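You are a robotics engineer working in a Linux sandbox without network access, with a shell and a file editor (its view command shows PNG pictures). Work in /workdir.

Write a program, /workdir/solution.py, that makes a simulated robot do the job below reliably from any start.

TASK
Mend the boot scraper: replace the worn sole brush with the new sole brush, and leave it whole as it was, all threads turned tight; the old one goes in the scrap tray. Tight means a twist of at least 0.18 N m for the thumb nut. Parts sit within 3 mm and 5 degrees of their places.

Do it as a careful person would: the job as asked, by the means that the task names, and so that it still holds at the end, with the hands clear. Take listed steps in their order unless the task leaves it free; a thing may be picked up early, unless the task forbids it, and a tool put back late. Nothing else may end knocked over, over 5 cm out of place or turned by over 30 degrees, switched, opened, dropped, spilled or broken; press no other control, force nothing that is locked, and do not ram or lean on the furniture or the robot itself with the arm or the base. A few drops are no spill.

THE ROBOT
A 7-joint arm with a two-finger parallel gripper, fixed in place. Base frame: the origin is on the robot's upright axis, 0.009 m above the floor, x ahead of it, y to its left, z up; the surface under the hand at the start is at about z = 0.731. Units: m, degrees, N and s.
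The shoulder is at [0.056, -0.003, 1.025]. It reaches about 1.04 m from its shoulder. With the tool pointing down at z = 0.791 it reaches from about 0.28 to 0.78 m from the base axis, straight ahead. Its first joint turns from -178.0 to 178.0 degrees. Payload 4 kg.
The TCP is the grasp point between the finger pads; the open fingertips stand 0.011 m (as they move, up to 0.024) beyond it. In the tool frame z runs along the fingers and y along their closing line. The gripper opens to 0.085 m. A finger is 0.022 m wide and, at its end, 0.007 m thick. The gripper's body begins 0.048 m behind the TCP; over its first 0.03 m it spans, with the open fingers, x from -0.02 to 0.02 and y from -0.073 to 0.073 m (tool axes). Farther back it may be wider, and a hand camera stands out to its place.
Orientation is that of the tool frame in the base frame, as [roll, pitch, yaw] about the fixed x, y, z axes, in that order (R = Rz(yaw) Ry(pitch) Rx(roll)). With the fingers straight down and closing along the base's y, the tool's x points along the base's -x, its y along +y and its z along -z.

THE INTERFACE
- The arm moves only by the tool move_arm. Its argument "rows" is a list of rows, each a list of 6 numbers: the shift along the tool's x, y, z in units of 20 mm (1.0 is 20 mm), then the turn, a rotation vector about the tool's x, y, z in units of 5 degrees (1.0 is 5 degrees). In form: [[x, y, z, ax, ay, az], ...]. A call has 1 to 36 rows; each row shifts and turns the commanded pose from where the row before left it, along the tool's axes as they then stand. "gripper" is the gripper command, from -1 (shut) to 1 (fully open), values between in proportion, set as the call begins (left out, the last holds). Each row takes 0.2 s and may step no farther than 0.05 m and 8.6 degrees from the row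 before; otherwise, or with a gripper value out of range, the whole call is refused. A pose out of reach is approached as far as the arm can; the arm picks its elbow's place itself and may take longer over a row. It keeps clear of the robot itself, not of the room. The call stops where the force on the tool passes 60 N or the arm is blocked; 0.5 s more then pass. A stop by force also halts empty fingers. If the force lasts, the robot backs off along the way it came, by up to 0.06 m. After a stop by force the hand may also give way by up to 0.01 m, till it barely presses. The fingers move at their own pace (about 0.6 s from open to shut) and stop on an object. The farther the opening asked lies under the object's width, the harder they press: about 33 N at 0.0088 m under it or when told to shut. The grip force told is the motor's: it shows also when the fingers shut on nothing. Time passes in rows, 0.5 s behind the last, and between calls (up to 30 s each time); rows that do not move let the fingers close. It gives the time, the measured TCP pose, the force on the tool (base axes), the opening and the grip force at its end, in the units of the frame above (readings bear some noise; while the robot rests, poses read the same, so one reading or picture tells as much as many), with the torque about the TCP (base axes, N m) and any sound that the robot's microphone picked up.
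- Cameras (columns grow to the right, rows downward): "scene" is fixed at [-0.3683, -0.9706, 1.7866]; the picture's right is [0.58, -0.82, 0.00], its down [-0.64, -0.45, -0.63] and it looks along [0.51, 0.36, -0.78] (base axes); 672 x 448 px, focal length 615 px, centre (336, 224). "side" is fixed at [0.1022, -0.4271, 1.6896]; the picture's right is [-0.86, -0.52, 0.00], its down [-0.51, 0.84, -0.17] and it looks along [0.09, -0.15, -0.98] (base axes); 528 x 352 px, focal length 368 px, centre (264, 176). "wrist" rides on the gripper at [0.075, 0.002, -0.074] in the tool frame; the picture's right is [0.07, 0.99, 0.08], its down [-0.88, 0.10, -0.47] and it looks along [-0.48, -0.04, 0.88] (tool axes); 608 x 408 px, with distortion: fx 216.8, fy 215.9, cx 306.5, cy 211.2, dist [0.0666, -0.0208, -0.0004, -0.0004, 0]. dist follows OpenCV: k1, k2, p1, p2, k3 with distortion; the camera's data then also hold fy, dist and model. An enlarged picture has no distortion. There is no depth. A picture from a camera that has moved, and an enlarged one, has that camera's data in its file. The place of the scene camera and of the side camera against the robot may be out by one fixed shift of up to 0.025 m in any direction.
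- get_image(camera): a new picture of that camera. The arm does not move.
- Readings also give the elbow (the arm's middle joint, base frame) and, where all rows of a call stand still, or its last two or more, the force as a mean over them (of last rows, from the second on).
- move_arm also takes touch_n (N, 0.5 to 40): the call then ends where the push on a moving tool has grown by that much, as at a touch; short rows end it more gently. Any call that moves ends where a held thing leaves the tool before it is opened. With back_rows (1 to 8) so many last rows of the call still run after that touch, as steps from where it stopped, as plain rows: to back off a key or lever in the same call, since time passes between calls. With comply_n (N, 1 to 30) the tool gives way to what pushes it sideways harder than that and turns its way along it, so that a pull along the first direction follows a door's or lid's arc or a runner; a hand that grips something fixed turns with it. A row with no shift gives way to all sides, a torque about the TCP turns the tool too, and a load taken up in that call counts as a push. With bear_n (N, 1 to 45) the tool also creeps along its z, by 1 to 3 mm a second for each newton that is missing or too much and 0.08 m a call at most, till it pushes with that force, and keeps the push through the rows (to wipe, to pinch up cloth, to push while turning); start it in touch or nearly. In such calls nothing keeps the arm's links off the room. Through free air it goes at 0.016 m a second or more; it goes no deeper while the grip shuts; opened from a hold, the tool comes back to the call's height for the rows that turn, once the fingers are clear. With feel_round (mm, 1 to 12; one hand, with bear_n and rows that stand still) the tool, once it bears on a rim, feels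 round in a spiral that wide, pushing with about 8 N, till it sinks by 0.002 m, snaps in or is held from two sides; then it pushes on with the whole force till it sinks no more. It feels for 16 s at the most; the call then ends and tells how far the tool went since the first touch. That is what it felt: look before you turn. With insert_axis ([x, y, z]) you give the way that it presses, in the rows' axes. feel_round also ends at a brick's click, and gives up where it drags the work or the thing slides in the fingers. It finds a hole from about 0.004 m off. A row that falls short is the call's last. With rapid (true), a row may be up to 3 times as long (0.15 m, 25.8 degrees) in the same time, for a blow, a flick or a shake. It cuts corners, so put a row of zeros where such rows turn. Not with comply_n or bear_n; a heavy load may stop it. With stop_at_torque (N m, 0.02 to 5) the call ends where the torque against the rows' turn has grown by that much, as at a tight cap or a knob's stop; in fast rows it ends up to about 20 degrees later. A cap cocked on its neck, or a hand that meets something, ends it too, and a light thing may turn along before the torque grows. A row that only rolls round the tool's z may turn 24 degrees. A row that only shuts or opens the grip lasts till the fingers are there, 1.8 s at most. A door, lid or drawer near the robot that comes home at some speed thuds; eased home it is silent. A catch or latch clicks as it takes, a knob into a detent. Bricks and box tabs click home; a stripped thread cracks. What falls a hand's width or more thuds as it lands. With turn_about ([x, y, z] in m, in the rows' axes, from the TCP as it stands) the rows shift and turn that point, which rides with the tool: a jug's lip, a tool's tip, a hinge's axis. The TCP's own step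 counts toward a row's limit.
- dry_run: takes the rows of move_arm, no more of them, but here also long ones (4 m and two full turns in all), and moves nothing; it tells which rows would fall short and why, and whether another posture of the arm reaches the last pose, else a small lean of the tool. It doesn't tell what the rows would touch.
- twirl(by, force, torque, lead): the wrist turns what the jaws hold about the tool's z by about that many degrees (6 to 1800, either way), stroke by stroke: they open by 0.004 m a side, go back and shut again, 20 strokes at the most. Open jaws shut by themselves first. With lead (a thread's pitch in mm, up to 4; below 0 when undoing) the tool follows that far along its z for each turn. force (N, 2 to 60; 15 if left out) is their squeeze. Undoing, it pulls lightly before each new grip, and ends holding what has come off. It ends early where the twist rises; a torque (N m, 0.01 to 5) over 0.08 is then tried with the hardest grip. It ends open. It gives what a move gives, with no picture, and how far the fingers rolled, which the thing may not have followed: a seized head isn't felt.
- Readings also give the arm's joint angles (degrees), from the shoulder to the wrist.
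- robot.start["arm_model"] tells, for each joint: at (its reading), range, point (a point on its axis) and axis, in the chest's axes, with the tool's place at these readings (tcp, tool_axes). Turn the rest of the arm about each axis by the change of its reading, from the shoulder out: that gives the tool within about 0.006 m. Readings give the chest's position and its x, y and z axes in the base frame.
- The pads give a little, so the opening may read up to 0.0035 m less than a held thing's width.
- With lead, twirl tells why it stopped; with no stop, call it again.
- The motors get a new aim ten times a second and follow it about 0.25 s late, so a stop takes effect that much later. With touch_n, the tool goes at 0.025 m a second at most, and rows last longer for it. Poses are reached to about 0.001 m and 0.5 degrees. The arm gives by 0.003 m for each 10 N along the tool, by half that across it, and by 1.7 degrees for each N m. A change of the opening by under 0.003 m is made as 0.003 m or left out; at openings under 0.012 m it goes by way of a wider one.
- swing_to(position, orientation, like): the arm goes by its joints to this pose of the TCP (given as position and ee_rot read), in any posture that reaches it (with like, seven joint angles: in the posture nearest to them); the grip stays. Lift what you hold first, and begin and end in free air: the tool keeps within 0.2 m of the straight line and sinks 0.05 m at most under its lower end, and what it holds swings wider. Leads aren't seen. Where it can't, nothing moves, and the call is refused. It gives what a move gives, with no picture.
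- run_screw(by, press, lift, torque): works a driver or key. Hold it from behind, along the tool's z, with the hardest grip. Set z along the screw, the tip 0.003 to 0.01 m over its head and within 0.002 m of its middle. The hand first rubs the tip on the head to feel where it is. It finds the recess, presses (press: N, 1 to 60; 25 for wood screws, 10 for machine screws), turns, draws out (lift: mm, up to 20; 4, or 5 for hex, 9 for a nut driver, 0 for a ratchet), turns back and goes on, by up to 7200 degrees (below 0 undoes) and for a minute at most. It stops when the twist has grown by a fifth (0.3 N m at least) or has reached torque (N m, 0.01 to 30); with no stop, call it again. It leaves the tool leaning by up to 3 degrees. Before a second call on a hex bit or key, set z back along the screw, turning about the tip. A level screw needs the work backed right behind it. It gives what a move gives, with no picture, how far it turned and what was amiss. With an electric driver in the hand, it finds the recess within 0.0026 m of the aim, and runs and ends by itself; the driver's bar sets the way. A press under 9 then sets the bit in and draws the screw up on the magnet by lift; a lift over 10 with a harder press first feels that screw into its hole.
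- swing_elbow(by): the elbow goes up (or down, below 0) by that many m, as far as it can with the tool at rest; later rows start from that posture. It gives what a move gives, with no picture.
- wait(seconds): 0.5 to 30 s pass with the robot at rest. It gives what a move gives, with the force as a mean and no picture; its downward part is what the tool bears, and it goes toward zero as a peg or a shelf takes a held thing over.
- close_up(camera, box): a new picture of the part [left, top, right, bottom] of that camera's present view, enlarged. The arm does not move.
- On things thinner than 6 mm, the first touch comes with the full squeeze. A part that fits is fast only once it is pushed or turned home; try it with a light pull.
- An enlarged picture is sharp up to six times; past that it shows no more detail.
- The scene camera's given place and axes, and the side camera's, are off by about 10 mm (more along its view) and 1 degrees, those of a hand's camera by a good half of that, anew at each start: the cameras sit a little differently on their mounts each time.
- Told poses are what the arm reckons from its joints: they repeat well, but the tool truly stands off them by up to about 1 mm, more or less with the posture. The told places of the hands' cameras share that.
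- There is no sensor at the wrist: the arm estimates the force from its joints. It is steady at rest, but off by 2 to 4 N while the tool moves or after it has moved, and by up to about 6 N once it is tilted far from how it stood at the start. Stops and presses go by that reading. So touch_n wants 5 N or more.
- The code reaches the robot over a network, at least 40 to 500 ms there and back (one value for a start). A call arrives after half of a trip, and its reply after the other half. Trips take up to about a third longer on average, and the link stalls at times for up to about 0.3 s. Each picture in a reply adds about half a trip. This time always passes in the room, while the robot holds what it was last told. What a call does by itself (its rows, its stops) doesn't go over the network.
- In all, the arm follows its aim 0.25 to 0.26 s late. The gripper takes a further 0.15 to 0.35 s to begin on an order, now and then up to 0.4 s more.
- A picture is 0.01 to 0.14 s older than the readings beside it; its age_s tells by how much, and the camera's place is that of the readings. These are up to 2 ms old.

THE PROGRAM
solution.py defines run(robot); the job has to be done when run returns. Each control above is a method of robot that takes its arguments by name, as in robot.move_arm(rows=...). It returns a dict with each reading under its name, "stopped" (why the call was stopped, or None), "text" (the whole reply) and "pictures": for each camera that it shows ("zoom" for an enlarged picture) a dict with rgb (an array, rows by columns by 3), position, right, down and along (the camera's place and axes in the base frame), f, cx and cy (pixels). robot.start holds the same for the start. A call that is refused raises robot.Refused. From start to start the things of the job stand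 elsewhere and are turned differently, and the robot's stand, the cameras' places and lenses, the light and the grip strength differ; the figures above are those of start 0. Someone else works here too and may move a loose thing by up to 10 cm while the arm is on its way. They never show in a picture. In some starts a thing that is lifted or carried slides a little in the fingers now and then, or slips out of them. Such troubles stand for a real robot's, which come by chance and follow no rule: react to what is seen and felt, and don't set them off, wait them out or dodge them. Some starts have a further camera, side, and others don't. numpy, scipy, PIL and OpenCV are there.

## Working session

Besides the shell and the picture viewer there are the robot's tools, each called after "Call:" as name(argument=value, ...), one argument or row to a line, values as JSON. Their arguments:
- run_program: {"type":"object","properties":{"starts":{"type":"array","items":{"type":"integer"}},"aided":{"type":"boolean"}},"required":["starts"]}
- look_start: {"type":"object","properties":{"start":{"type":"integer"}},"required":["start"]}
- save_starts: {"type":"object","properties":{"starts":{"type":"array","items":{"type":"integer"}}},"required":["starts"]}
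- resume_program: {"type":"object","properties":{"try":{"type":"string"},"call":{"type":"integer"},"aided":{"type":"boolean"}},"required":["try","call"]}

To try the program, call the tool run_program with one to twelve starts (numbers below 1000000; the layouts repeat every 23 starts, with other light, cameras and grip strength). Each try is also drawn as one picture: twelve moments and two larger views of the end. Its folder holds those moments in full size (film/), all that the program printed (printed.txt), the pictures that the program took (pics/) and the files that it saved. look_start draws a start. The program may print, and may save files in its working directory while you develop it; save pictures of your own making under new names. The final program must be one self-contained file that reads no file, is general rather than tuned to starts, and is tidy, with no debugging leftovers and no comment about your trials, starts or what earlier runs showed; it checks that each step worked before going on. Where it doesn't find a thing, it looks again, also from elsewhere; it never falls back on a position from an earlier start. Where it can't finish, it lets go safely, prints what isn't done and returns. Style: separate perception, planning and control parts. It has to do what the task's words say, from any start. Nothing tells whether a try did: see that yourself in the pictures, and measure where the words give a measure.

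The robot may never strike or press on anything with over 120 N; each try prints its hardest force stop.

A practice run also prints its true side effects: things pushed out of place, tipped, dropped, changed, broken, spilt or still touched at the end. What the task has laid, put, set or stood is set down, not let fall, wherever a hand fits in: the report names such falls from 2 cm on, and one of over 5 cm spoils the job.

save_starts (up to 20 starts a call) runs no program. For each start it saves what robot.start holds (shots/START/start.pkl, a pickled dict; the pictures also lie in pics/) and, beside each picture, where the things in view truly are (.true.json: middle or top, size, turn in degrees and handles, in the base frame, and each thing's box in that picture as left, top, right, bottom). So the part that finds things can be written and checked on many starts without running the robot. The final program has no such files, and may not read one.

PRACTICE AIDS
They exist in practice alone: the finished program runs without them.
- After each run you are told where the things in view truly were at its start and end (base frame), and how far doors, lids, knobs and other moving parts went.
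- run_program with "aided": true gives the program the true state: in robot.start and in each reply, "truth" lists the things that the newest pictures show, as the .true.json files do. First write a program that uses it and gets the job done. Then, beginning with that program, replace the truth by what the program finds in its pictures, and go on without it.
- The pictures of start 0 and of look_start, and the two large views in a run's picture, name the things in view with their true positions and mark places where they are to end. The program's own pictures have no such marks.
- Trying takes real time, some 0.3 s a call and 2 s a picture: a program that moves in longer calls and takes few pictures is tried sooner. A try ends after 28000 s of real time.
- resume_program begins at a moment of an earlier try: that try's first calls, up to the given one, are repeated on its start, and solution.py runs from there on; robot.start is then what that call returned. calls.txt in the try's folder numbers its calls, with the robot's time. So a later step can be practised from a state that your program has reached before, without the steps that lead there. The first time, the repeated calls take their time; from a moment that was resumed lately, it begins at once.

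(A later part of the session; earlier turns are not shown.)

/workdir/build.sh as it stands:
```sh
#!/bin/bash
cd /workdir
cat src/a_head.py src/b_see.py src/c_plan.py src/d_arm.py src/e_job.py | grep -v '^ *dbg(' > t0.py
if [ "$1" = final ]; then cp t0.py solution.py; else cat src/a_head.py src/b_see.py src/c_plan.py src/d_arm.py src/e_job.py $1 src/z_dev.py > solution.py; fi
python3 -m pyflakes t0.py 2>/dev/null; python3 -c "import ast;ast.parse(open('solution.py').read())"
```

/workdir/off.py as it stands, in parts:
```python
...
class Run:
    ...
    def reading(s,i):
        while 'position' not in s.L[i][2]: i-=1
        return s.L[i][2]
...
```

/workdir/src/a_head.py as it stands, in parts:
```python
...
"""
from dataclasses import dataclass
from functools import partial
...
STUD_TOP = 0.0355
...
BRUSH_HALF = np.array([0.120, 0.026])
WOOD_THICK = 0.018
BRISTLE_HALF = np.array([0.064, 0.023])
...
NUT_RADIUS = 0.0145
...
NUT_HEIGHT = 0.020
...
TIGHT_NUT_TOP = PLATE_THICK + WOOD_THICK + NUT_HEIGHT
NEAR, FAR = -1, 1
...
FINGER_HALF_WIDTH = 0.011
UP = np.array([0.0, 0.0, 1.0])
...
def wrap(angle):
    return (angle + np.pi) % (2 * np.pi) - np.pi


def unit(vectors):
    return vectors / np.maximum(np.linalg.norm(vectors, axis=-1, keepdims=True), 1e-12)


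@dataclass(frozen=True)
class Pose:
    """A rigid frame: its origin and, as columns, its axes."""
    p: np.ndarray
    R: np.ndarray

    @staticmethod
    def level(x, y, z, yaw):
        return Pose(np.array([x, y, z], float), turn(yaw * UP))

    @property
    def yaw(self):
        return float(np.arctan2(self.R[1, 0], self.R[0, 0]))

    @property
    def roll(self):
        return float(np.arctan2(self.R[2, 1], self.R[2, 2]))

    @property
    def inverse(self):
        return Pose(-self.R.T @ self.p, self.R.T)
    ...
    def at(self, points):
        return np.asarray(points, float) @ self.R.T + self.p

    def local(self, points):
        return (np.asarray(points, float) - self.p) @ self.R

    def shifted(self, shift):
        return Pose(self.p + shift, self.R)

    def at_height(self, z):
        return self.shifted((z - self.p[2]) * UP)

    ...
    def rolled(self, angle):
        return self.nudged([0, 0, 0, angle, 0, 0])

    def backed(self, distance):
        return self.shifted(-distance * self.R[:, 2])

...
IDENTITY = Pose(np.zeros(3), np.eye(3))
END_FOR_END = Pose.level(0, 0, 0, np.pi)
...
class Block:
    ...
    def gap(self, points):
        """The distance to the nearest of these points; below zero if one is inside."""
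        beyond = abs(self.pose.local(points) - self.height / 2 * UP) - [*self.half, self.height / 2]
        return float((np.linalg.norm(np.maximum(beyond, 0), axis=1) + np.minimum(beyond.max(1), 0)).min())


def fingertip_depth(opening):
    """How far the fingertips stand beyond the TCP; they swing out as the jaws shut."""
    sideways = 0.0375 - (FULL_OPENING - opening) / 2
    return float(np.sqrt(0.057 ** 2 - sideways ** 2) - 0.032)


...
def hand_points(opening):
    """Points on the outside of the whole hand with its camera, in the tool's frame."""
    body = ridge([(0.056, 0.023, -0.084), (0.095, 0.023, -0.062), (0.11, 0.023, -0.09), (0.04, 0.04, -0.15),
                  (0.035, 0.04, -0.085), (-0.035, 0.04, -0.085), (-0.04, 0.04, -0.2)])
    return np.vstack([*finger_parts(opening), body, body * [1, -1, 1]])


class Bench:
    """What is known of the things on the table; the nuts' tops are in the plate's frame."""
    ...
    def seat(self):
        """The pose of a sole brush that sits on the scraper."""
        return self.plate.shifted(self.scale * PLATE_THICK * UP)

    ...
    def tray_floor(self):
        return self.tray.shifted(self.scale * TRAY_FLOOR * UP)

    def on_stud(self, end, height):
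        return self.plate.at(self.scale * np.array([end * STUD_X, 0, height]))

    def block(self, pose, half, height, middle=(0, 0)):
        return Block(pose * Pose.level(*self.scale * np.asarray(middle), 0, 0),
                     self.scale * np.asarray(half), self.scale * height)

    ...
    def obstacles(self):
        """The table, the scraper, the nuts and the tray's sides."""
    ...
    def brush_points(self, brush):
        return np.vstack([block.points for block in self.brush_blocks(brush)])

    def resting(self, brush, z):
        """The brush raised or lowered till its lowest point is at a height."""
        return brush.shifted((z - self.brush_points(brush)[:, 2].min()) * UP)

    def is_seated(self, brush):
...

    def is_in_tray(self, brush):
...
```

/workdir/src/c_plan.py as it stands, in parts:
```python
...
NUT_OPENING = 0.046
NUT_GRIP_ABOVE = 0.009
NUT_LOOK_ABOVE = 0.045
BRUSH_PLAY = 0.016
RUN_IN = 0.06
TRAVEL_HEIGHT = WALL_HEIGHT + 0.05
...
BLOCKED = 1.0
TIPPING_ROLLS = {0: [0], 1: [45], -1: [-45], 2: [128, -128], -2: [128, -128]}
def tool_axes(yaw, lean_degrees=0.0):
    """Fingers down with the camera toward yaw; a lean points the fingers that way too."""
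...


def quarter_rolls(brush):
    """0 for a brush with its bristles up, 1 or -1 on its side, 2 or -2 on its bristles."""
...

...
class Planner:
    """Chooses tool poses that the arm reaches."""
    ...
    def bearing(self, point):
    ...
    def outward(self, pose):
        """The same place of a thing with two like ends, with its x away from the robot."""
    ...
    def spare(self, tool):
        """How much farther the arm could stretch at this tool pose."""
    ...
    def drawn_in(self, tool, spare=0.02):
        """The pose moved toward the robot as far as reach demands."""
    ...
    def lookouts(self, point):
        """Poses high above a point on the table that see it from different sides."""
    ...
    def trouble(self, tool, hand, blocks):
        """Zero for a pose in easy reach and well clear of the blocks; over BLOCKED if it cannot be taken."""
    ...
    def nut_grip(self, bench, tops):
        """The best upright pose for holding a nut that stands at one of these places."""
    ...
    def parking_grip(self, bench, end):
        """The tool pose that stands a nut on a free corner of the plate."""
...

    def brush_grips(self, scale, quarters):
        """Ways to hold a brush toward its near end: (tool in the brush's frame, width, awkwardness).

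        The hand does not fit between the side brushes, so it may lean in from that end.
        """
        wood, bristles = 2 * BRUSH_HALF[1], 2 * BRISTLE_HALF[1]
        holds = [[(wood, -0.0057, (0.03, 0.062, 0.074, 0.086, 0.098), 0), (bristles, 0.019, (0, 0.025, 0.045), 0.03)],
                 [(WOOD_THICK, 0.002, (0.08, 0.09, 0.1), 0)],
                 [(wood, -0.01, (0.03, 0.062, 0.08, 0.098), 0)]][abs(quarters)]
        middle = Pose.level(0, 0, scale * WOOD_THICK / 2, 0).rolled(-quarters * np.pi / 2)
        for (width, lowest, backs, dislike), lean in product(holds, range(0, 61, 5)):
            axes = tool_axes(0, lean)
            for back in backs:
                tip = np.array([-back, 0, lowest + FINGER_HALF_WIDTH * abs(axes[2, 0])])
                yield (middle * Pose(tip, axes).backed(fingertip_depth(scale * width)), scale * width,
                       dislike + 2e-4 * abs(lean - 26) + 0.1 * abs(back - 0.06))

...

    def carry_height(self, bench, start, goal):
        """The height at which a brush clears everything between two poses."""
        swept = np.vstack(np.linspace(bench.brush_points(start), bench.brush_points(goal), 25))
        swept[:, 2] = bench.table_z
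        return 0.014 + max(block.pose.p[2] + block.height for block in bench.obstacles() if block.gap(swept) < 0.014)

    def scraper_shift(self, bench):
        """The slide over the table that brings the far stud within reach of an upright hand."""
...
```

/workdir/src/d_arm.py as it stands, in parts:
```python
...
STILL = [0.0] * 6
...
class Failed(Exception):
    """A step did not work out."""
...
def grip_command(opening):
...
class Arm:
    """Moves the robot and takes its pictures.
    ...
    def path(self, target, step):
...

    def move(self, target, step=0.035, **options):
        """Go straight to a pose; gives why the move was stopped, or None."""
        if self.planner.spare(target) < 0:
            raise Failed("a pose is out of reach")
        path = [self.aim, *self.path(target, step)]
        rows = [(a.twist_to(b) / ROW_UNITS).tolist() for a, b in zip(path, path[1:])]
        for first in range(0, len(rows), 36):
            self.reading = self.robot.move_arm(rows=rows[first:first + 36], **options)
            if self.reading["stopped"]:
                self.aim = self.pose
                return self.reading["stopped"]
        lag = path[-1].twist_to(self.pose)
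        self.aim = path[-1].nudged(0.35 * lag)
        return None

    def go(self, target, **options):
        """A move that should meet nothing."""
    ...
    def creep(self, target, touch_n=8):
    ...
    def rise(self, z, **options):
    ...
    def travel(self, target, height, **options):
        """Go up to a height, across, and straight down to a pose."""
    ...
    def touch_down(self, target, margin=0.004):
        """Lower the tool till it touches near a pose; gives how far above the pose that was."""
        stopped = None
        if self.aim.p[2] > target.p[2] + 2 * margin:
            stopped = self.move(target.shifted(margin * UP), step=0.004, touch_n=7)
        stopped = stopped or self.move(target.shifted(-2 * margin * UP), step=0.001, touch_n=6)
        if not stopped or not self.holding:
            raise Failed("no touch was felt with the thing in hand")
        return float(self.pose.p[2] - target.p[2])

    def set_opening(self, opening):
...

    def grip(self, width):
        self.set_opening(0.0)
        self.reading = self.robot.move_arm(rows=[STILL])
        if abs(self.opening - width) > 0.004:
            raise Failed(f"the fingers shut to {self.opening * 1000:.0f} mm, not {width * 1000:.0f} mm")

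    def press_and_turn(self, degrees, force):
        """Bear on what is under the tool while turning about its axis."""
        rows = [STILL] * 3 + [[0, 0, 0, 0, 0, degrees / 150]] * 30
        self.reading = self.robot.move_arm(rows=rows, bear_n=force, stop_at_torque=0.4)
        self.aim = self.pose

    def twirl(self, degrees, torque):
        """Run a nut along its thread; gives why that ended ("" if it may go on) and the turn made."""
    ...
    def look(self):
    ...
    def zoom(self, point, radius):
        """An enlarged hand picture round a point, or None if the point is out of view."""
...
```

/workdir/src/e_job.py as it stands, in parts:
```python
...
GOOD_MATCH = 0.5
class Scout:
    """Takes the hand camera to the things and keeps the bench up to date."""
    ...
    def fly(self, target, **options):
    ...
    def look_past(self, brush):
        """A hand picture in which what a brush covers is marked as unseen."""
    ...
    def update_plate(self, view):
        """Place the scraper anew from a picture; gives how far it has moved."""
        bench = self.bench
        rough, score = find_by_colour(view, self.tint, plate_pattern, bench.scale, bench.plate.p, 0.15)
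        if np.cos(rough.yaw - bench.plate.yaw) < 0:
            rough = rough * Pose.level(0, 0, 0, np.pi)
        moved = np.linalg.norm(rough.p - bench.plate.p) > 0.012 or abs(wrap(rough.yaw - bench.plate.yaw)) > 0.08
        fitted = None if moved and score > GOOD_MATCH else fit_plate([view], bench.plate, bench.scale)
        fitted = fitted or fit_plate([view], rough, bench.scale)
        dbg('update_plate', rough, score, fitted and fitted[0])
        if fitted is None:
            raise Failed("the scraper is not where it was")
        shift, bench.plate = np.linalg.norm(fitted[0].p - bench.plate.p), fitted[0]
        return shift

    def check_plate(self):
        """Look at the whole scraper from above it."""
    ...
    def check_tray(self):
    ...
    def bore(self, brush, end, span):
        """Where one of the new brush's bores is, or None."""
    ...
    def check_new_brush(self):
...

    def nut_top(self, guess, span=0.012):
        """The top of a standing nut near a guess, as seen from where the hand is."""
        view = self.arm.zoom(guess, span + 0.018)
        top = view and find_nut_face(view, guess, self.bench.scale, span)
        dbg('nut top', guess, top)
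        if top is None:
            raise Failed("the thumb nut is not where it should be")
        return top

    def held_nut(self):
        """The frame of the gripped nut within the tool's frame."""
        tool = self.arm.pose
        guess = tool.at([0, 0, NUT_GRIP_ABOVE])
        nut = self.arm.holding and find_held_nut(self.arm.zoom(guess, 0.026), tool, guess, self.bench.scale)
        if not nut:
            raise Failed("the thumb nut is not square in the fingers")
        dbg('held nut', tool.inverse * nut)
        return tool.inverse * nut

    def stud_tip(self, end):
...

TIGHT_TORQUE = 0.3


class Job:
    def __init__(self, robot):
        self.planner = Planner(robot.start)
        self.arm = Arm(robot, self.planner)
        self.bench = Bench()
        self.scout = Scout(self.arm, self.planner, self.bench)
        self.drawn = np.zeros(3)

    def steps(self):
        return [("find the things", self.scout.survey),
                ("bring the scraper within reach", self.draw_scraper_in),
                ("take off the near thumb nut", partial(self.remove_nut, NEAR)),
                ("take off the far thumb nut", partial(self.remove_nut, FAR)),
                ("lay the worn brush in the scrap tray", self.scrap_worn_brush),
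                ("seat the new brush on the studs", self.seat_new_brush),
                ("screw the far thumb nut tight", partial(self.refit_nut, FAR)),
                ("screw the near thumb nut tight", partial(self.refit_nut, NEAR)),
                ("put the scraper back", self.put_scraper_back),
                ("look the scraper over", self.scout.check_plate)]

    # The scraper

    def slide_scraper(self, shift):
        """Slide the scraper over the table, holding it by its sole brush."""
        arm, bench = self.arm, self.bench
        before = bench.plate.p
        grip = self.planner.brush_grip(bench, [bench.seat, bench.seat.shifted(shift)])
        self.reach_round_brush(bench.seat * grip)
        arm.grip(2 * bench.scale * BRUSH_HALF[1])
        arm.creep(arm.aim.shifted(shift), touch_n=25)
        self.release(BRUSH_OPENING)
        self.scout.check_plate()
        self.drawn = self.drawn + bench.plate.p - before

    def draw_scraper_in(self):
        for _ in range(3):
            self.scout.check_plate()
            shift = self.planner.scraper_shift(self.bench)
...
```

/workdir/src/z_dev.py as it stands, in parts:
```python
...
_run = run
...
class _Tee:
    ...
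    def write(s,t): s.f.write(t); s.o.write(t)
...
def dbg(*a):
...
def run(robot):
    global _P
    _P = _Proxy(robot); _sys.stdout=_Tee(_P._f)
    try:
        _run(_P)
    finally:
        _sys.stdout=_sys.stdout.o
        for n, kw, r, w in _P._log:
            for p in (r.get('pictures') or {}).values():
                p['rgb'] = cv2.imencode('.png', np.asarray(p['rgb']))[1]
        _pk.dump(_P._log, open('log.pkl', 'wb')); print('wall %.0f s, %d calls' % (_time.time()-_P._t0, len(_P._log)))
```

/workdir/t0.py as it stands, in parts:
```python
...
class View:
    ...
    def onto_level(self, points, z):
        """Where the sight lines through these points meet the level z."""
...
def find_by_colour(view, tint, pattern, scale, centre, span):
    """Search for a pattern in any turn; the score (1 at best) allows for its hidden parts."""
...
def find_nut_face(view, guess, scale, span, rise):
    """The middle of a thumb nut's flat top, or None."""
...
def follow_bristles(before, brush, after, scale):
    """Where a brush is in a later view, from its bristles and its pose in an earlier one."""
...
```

```bash
cd /workdir && python3 - <<'EOF'
def sub(f,a,b):
    s=open(f).read(); assert s.count(a)==1,(f,a,s.count(a)); open(f,'w').write(s.replace(a,b))
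C='src/c_plan.py'
s=open(C).read()
s=s[:s.index('    def brush_grips(')]+'''    def brush_grips(self, scale, quarters, askew):
        """Ways to hold a brush toward its near end: (tool in the brush's frame, width, awkwardness).

        The hand does not fit between the side brushes, so it may lean in from that end.
        """
        middle = Pose.level(0, 0, scale * WOOD_THICK / 2, 0).rolled(-quarters * np.pi / 2)
        for hold in BRUSH_HOLDS[abs(quarters)]:
            width = scale * hold.width
            for lean, back, roll in product(range(0, 61, 5), hold.backs, hold.rolls if askew else [0]):
                tip = Pose.level(-back, 0, hold.lowest + FINGER_HALF_WIDTH * np.sin(np.radians(lean)), 0)
                tool = tip.rolled(np.radians(roll)) * Pose(np.zeros(3), tool_axes(0, lean))
                yield (middle * tool.backed(fingertip_depth(width)), width,
                       hold.dislike + 2e-4 * abs(lean - 26) + 0.1 * abs(back - hold.backs[0]) + 0.005 * abs(roll))

    def landings(self, bench, place, quarters):
        """Poses in which to let a brush go: flat on a place, or so that it tips toward upright there."""
        for roll in np.radians(TIPPING_ROLLS[quarters]):
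            points = bench.brush_points(IDENTITY.rolled(roll))
            _, y, z = points[np.argmin(points[:, 2])]
            yield place * Pose.level(0, -y - 0.022 * np.sign(roll) if roll else 0, -z, 0).rolled(roll)

    def transfer(self, bench, brush, places, askew=False):
        """The best way to take a brush to one of these level places; the first is liked best."""
        blocks, best = bench.obstacles(), Transfer(brush, brush, IDENTITY, 0.0, np.inf)
        for start in (self.outward(brush), self.outward(brush) * END_FOR_END):
            quarters = quarter_rolls(start)
            goals = [(goal, 0.2 * np.linalg.norm(place.p - places[0].p) + 0.01 * abs(wrap(goal.yaw - start.yaw))
                      + BLOCKED * (min(block.gap(bench.brush_points(goal)) for block in blocks) < -0.002))
                     for place in places for goal in self.landings(bench, place, quarters)]
            for grip, width, awkwardness in self.brush_grips(bench.scale, quarters, askew):
                hand = hand_points(width + BRUSH_PLAY)
                hand = np.vstack([hand - share * RUN_IN * UP for share in (0, 0.5, 1)])
                taking = awkwardness + self.trouble(start * grip, hand, blocks)
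                for goal, detour in goals:
                    if taking + detour < best.cost:
                        cost = taking + detour + self.trouble(goal * grip, hand, blocks)
                        best = min(best, Transfer(start, goal, grip, width, cost), key=lambda way: way.cost)
        return best

    def spare_places(self, bench):
        """Free places for the new brush: where it lay, and from there toward the robot."""
        brush = bench.new_brush
        backs = np.linspace(0, max(bench.plate.local(brush.p)[0], 0) + 0.03, 4)
        inward = unit((self.shoulder - brush.p) * (1 - UP))
        return [brush.shifted(pull * inward - back * brush.R[:, 0]) for back, pull in product(backs, (0, 0.02, 0.04))]

'''+s[s.index('    def carry_height('):]
s=s.replace('''@dataclass(frozen=True)
class Transfer:''','''@dataclass(frozen=True)
class Hold:
    """Where the fingertips may take a brush, measured from the middle of its wood."""
    width: float
    lowest: float
    backs: tuple
    rolls: tuple = (0,)
    dislike: float = 0.0


BRUSH_HOLDS = [
    [Hold(2 * BRUSH_HALF[1], -0.0057, (0.062, 0.03, 0.074, 0.086, 0.098)),
     Hold(2 * BRISTLE_HALF[1], 0.017, (0.0, 0.025, 0.045), (0, -10, 10, -20, 20), 0.03)],
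    [Hold(WOOD_THICK, 0.002, (0.08, 0.09, 0.1))],
    [Hold(2 * BRUSH_HALF[1], -0.01, (0.03, 0.062, 0.08, 0.098))],
]


@dataclass(frozen=True)
class Transfer:''')
open(C,'w').write(s)

D='src/d_arm.py'
sub(D,'''        for first in range(0, len(rows), 36):
            self.reading = self.robot.move_arm(rows=rows[first:first + 36], **options)
            if self.reading["stopped"]:
                self.aim = self.pose
                return self.reading["stopped"]
        lag''','''        for first in range(0, len(rows), 36):
            if self.send(rows[first:first + 36], **options):
                return self.reading["stopped"]
        lag''')
sub(D,'''    def move(self, target, step=0.035, **options):''','''    def send(self, rows, **options):
        """Run rows; gives why they were stopped, or None."""
        held = self.holding
        self.reading = self.robot.move_arm(rows=rows, **options)
        self.aim = self.pose
        if held and not self.holding:
            raise Failed("the thing slipped out of the fingers")
        return self.reading["stopped"]

    def move(self, target, step=0.035, **options):''')
sub(D,'''        if not stopped or not self.holding:
            raise Failed("no touch was felt with the thing in hand")''','''        if not stopped:
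            raise Failed("no touch was felt")''')
sub(D,'''    def grip(self, width):
        self.set_opening(0.0)
        self.reading = self.robot.move_arm(rows=[STILL])
''','''    def settle(self):
        self.reading = self.robot.move_arm(rows=[STILL])

    def release(self, opening, distance):
        """Open the fingers and draw them back along their length."""
        self.set_opening(opening)
        self.go(self.planner.drawn_in(self.aim.backed(distance), 0.004), step=0.01)

    def grip(self, width):
        self.set_opening(0.0)
        self.settle()
''')
sub(D,'''        rows = [STILL] * 3 + [[0, 0, 0, 0, 0, degrees / 150]] * 30
        self.reading = self.robot.move_arm(rows=rows, bear_n=force, stop_at_torque=0.4)
        self.aim = self.pose
''','''        rows = [STILL] * 3 + [[0, 0, 0, 0, 0, 2]] * (degrees // 10)
        self.send(rows, bear_n=force, **({"stop_at_torque": 0.4} if degrees else {}))
''')

E='src/e_job.py'
s=open(E).read()
s=s.replace('rough = rough * Pose.level(0, 0, 0, np.pi)','rough = rough * END_FOR_END')
s=s[:s.index('    def nut_top(')]+'''    def update_tray(self, view):
        """Place the tray anew from a picture; tells whether it has moved."""
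        bench = self.bench
        found, score = find_by_colour(view, self.tint, tray_pattern, bench.scale, bench.tray.p, 0.15)
        dbg('tray', bench.tray, found, score)
        if score < GOOD_MATCH:
            raise Failed("the scrap tray is not where it was")
        before, bench.tray = bench.tray, self.planner.outward(found)
        return np.linalg.norm(found.p - before.p) > 0.01 or abs(np.sin(found.yaw - before.yaw)) > 0.06

    def fallen_brush(self, guess):
        """The pose of a brush that lies any way up, somewhere near a point."""
        arm, bench = self.arm, self.bench
        views = []
        for pose in self.planner.lookouts(np.array([*guess[:2], bench.table_z])):
            arm.travel(pose, pose.p[2])
            views.append(arm.look())
        dbg('fallen', guess, bench.plate, bench.tray, bench.new_brush, *bench.nut_tops.values())
        self.update_plate(views[0])
        raise SystemExit

    def nut_top(self, guess, span=0.012):
        """The top of a standing nut near a guess, as seen from where the hand is."""
        view = self.arm.zoom(guess, span + 0.018)
        top = view and find_nut_face(view, guess, self.bench.scale, span, 0.005)
        dbg('nut top', guess, top)
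        if top is None:
            raise Failed("the thumb nut is not where it should be")
        return view.onto_level(top, guess[2]) if abs(top[2] - guess[2]) < 0.0025 else top

'''+s[s.index('    def held_nut('):s.index('TIGHT_TORQUE =')]+'''TIGHT_TORQUE = 0.3
TRIES = 6


class Job:
    def __init__(self, robot):
        self.planner = Planner(robot.start)
        self.arm = Arm(robot, self.planner)
        self.bench = Bench()
        self.scout = Scout(self.arm, self.planner, self.bench)
        self.troubles = (Failed, robot.Refused)
        self.drawn = np.zeros(3)
        self.loose_brush = None
        self.sighting = self.grip = None

    def steps(self):
        return [("find the things", self.scout.survey),
                ("bring the scraper within reach", self.draw_scraper_in),
                ("take off the near thumb nut", partial(self.remove_nut, NEAR)),
                ("take off the far thumb nut", partial(self.remove_nut, FAR)),
                ("lay the worn brush in the scrap tray", self.scrap_worn_brush),
                ("seat the new brush on the studs", self.seat_new_brush),
                ("screw the far thumb nut tight", partial(self.refit_nut, FAR)),
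                ("screw the near thumb nut tight", partial(self.refit_nut, NEAR)),
                ("leave the scraper where it stood", self.put_scraper_back)]

    def attempt(self, name, step):
        """Try a step until it works; tells whether it did."""
        for _ in range(TRIES):
            try:
                step()
                return True
            except self.troubles as trouble:
                print(f"Could not {name}: {trouble}.")
                self.let_go()
        return False

    def let_go(self):
        """Set down whatever is in the fingers, and draw the hand back."""
        arm = self.arm
        arm.settle()
        with suppress(*self.troubles):
            if arm.holding:
                arm.move(self.planner.drawn_in(arm.aim.at_height(self.bench.table_z), 0.001), step=0.003, touch_n=6)
        with suppress(*self.troubles):
            arm.release(arm.opening + 0.012 * arm.holding, 0.04)

    # The scraper

    def slide_scraper(self, shift):
        """Slide the scraper over the table, holding it by its sole brush."""
        arm, bench = self.arm, self.bench
        self.take_seated_brush(self.planner.transfer(bench, bench.seat, [bench.seat.shifted(shift)]))
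        before = arm.pose.p
        arm.move(arm.aim.shifted(shift), step=0.005, touch_n=25)
        slid = (arm.pose.p - before) * (1 - UP)
        self.drawn, bench.plate = self.drawn + slid, bench.plate.shifted(slid)
        arm.release(arm.opening + BRUSH_PLAY, RUN_IN)

    def draw_scraper_in(self):
        for _ in range(3):
            self.scout.check_plate()
            shift = self.planner.scraper_shift(self.bench)
            if not shift.any():
                return
            self.slide_scraper(shift)
        raise Failed("the far stud stays out of reach")

    def put_scraper_back(self):
        for _ in range(3):
            self.scout.check_plate()
            if np.linalg.norm(self.drawn) < 0.003:
                return
            self.slide_scraper(-self.drawn)
        raise Failed("the scraper did not slide back")

    # The thumb nuts

    def take_nut(self, tool):
        """Grip the nut that stands about under a pose; gives its top."""
        arm, scout = self.arm, self.scout
        guess = tool.p - NUT_GRIP_ABOVE * UP
        scout.fly(Pose(guess + NUT_LOOK_ABOVE * UP, tool.R), gripper=grip_command(NUT_OPENING))
        top = scout.nut_top(guess)
        arm.go(Pose(top + 0.03 * UP, tool.R), step=0.01)
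        arm.creep(Pose(top + NUT_GRIP_ABOVE * UP, tool.R))
        if np.linalg.norm(scout.nut_top(top, 0.005) - top) > 0.003:
            raise Failed("the thumb nut is not between the fingers")
        arm.grip(2 * self.bench.scale * NUT_RADIUS)
        return top

    def remove_nut(self, end):
        arm, bench = self.arm, self.bench
        self.draw_scraper_in()
        top = bench.plate.at(bench.nut_tops[end])
        self.take_nut(Pose(top + NUT_GRIP_ABOVE * UP, tool_axes(bench.plate.yaw)))
        for _ in range(8):
            stopped, _ = arm.twirl(-720, 1.0)
            if stopped and arm.holding:
                return self.park_nut(end)
        raise Failed("the thumb nut did not come off")

    def park_nut(self, end):
        """Stand the nut in hand on a corner of the plate."""
        arm, bench = self.arm, self.bench
        goal = self.planner.parking_grip(bench, end)
        arm.rise(bench.on_stud(end, STUD_TOP + NUT_HEIGHT)[2] + NUT_GRIP_ABOVE + 0.006, step=0.003, touch_n=8)
        arm.go(Pose(arm.aim.p, goal.R))
        arm.go(goal.at_height(arm.aim.p[2]), step=0.015)
        self.scout.held_nut()
        height = arm.touch_down(goal)
        dbg('parked', height)
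        arm.release(NUT_OPENING, 0.04)
        bench.nut_tops[end] = bench.plate.local(self.scout.nut_top(goal.p - NUT_GRIP_ABOVE * UP))

    def start_nut(self, end, in_hand):
        """Set the held nut on its stud and turn it; tells whether the thread took it."""
        arm, bench = self.arm, self.bench
        tip = bench.on_stud(end, STUD_TOP)
        axes = tool_axes(self.planner.bearing(tip) + np.radians(150))
        lookout = Pose(tip + (bench.scale * NUT_HEIGHT + NUT_GRIP_ABOVE + 0.025) * UP - 0.012 * axes[:, 0], axes)
        arm.rise(lookout.p[2], step=0.01)
        arm.go(Pose(lookout.p, arm.aim.R), step=0.015)
        arm.go(lookout)
        tip = self.scout.stud_tip(end)
        goal = Pose.level(*tip + bench.scale * NUT_HEIGHT * UP, lookout.yaw) * in_hand.inverse
        arm.go(goal.shifted(0.006 * UP), step=0.006)
        self.scout.held_nut()
        height = arm.touch_down(goal)
        dbg('on stud', height, arm.pose.p - goal.p)
        self.scout.held_nut()
        arm.press_and_turn(0, 5)
        before = arm.pose.p[2]
        arm.press_and_turn(300, 5)
        dbg('sank', before - arm.pose.p[2])
        before = arm.pose
        held = arm.move(before.shifted(0.005 * UP), step=0.0005, touch_n=9)
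        dbg('pulled', arm.pose.p[2] - before.p[2], held)
        return held and arm.pose.p[2] < before.p[2] + 0.002

    def refit_nut(self, end):
        arm, bench = self.arm, self.bench
        self.draw_scraper_in()
        top = self.take_nut(self.planner.nut_grip(bench, [bench.plate.at(bench.nut_tops[end])]))
        in_hand = arm.pose.inverse * Pose.level(*self.scout.nut_top(top, 0.005), arm.pose.yaw)
        dbg('in hand', in_hand)
        self.scout.held_nut()
        if not any(self.start_nut(end, in_hand) for _ in range(3)):
            self.park_nut(end)
            raise Failed("the thread did not take the thumb nut")
        arm.press_and_turn(0, 2)
        for _ in range(6):
            stopped, _ = arm.twirl(1800, TIGHT_TORQUE)
            if stopped:
                break
        arm.twirl(90, TIGHT_TORQUE)
        arm.release(NUT_OPENING, 0.04)
        bench.nut_tops[end] = bench.plate.local(self.scout.nut_top(bench.on_stud(end, TIGHT_NUT_TOP)))

    # The brushes

    def reach_round_brush(self, way):
        arm, bench = self.arm, self.bench
        tool = way.start * way.grip
        dbg('way', way.start, way.goal, way.grip, way.width, way.cost)
        height = max(bench.table_z + TRAVEL_HEIGHT, bench.brush_points(way.start)[:, 2].max() + 0.05)
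        arm.travel(self.planner.drawn_in(tool.backed(RUN_IN), 0.002), height,
                   gripper=grip_command(way.width + BRUSH_PLAY))
        arm.creep(tool)

    def grip_brush(self, way):
        self.sighting = (self.arm.look(), way.start) if quarter_rolls(way.start) == 0 else None
        self.arm.grip(way.width)
        self.grip = way.grip

    def take_seated_brush(self, way):
        self.reach_round_brush(way)
        self.scout.stud_tip(NEAR)
        self.grip_brush(way)

    def held_brush(self):
        """The pose of the brush in hand; where its bristles show, a slide is allowed for."""
        if self.sighting:
            brush = follow_bristles(*self.sighting, self.arm.look(), self.bench.scale)
            dbg('held brush', brush, brush and brush.inverse * self.arm.pose * self.grip.inverse)
            if brush is None:
                raise Failed("the brush is not square in the fingers")
            self.grip = brush.inverse * self.arm.pose
        return self.arm.pose * self.grip.inverse

    def move_brush(self, brush, **options):
        try:
            self.arm.go(self.planner.drawn_in(brush * self.grip, 0.004), **options)
        finally:
            self.loose_brush = (self.arm.pose * self.grip.inverse).p

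    def carry(self, goal):
        """Take the held brush over whatever is in its way, to above a pose."""
        bench, brush = self.bench, self.arm.pose * self.grip.inverse
        height = self.planner.carry_height(bench, brush, goal)
        for _ in range(3):
            lifted = bench.resting(brush, height)
            if lifted.p[2] < brush.p[2] + 0.004:
                break
            self.move_brush(lifted, step=0.005, touch_n=12)
            brush = self.held_brush()
        self.move_brush(bench.resting(goal, height), step=0.02)

    def shift_brush(self, way):
        """Put a brush where it is better to take, and tip it toward upright there."""
        arm = self.arm
        self.reach_round_brush(way)
        self.grip_brush(way)
        self.carry(way.goal)
        self.held_brush()
        arm.touch_down(way.goal * self.grip)
        arm.release(way.width + 0.012, RUN_IN)

    def take_loose_brush(self, brush, goal, spare_places):
        """Grip a brush so that it can be laid on a goal; gives False if it had to be shifted first."""
        way = self.planner.transfer(self.bench, brush, [goal])
        if quarter_rolls(brush) or way.cost > BLOCKED:
            self.shift_brush(self.planner.transfer(self.bench, brush, spare_places, askew=True))
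            return False
        self.reach_round_brush(way)
        if self.loose_brush is None and self.scout.bore(way.start, NEAR, 0.003) is None:
            raise Failed("the new brush has been moved")
        self.grip_brush(way)
        return True

    def take_fallen_brush(self, goal, spare_places):
        for _ in range(4):
            brush = self.scout.fallen_brush(self.loose_brush)
            self.loose_brush = brush.p
            if self.take_loose_brush(brush, goal, spare_places):
                return
        raise Failed("the brush does not come to lie so that it can be taken")

    def scrap_worn_brush(self):
        arm, bench, scout = self.arm, self.bench, self.scout
        if self.loose_brush is None:
            scout.check_tray()
            scout.check_plate()
            self.take_seated_brush(self.planner.transfer(bench, bench.seat, [bench.tray_floor]))
        else:
            self.take_fallen_brush(bench.tray_floor, [bench.tray_floor])
        for _ in range(3):
            self.carry(bench.tray_floor)
            self.held_brush()
            self.move_brush(bench.tray_floor.shifted(0.035 * UP), step=0.015)
            if not scout.update_tray(scout.look_past(self.held_brush())):
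                break
        height = arm.touch_down(bench.tray_floor * self.grip)
        dbg('in tray', height)
        brush = self.held_brush()
        arm.release(arm.opening + 0.01, 0.1)
        scout.update_tray(scout.look_past(brush))
        if height > 0.004 or not bench.is_in_tray(brush):
            raise Failed("the worn brush does not lie in the tray")
        self.loose_brush = None

    def lower_onto_studs(self):
        """Bring the held brush down over the studs; tells whether it is seated."""
        arm, bench, scout = self.arm, self.bench, self.scout
        self.carry(bench.seat)
        if scout.update_plate(scout.look_past(self.held_brush())) > 0.005:
            return False
        for above in (0.015, 0.004):
            self.move_brush(bench.seat.at_height(bench.on_stud(NEAR, STUD_TOP)[2] + above), step=above)
            self.held_brush()
        self.move_brush(bench.seat.at_height(bench.on_stud(NEAR, STUD_TOP)[2] + 0.002))
        height = arm.touch_down(bench.seat * self.grip)
        dbg('seated', height)
        return bench.is_seated(self.held_brush())

    def seat_new_brush(self):
        arm, bench, scout = self.arm, self.bench, self.scout
        if self.loose_brush is None:
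            scout.check_plate()
            scout.check_new_brush()
            self.take_loose_brush(bench.new_brush, bench.seat, self.planner.spare_places(bench))
        if not arm.holding:
            self.take_fallen_brush(bench.seat, self.planner.spare_places(bench))
        if not any(self.lower_onto_studs() for _ in range(4)):
            raise Failed("the new brush did not go onto the studs")
        arm.set_opening(arm.opening + BRUSH_PLAY)
        if not bench.is_seated(self.held_brush()):
            raise Failed("the new brush does not stay seated")
        arm.release(arm.opening, RUN_IN)
        self.loose_brush = None


def run(robot):
    job = Job(robot)
    steps = job.steps()
    for number, (name, step) in enumerate(steps):
        if not job.attempt(name, step):
            print("Not done: " + "; ".join(name for name, _ in steps[number:]) + ".")
            return
    print("The boot scraper is mended.")
'''
open(E,'w').write(s)
sub('src/a_head.py','from dataclasses import','from contextlib import suppress\nfrom dataclasses import')
sub('src/z_dev.py','''        _run(_P)
''','''        _run(_P)
    except SystemExit:
        print('dev exit')
''')
EOF
./build.sh; export OMP_NUM_THREADS=1 OPENBLAS_NUM_THREADS=1; cat > /tmp/v.py <<'EOF'
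import sys; sys.path.insert(0,'/workdir')
from off import *; import time
st,T,pl,b=data.bench(10); t=time.time()
w=pl.transfer(b,b.new_brush,pl.spare_places(b),True); print(time.time()-t,w.cost,w.width,w.grip.at([0,0,.0215]),Rotation.from_matrix(w.grip.R).as_euler('xyz',degrees=True),b.new_brush.local(w.goal.p),pl.spare(w.start*w.grip))
for p in pl.spare_places(b): print(np.round(b.plate.local(p.p),3),pl.transfer(b,p,[b.seat]).cost)
EOF
python3 /tmp/v.py
```

```text
1.0296483039855957 0.0838 0.04246153846153846 [-0.00080631  0.00014001  0.03387993] [165.99805783 -44.13602946   9.85107612] [0. 0. 0.] 0.012318421276476199
[-0.113 -0.212  0.   ] 1.2545765570363412
[-0.117 -0.193  0.   ] 1.0532676538536323
[-0.121 -0.173  0.   ] 0.011444792439182278
[-0.123 -0.21   0.   ] 1.2473646129290217
[-0.127 -0.19   0.   ] 1.0472558339640727
[-0.131 -0.17   0.   ] 0.01037077226981194
[-0.132 -0.207  0.   ] 1.24161416123954
[-0.136 -0.187  0.   ] 1.041325677986996
[-0.14  -0.168  0.   ] 0.010244792439182278
[-0.142 -0.204  0.   ] 1.235654711512928
[-0.146 -0.185  0.   ] 0.035107048820681254
[-0.15  -0.165  0.   ] 0.010244792439182278
```

```bash
cd /workdir && python3 - <<'EOF'
C='src/c_plan.py'
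s=open(C).read()
s=s[:s.index('    def spare_places(')]+'''    def spare_places(self, bench):
        """Free places at which the new brush is easy to take: where it lay, or a little nearer."""
        brush, blocks = bench.new_brush, bench.obstacles()
        backs = np.linspace(0, max(bench.plate.local(brush.p)[0], 0) + 0.03, 4)
        inward = unit((self.shoulder - brush.p) * (1 - UP))
        aside = bench.plate.R[:, 1] * np.sign(bench.plate.local(brush.p)[1])
        places = [brush.shifted(shift - back * brush.R[:, 0])
                  for back, shift in product(backs, (0.0, 0.02 * inward, 0.045 * inward, 0.015 * aside))]
        grip = Pose(np.array([-0.1, 0, 0.027]), tool_axes(0, 40))
        hand = hand_points(2 * bench.scale * BRUSH_HALF[1] + BRUSH_PLAY)
        return [place for place in places if self.trouble(place * grip, hand, blocks) < 0.03] or places

'''+s[s.index('    def carry_height('):]
open(C,'w').write(s)
EOF
./build.sh; export OMP_NUM_THREADS=1 OPENBLAS_NUM_THREADS=1; python3 /tmp/v.py
```

```text
0.6897401809692383 0.08343765201784714 0.04246153846153846 [-0.00073297  0.00015168  0.0332386 ] [167.037521   -39.27345021   8.29012015] [-0.02066299  0.0399755   0.        ] 0.011362347982152854
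[-0.122 -0.168  0.   ] 0.010244792439182278
[-0.132 -0.166  0.   ] 0.009831147067390862
[-0.141 -0.163  0.   ] 0.009359551773341374
[-0.151 -0.16   0.   ] 0.009359551773341374
```

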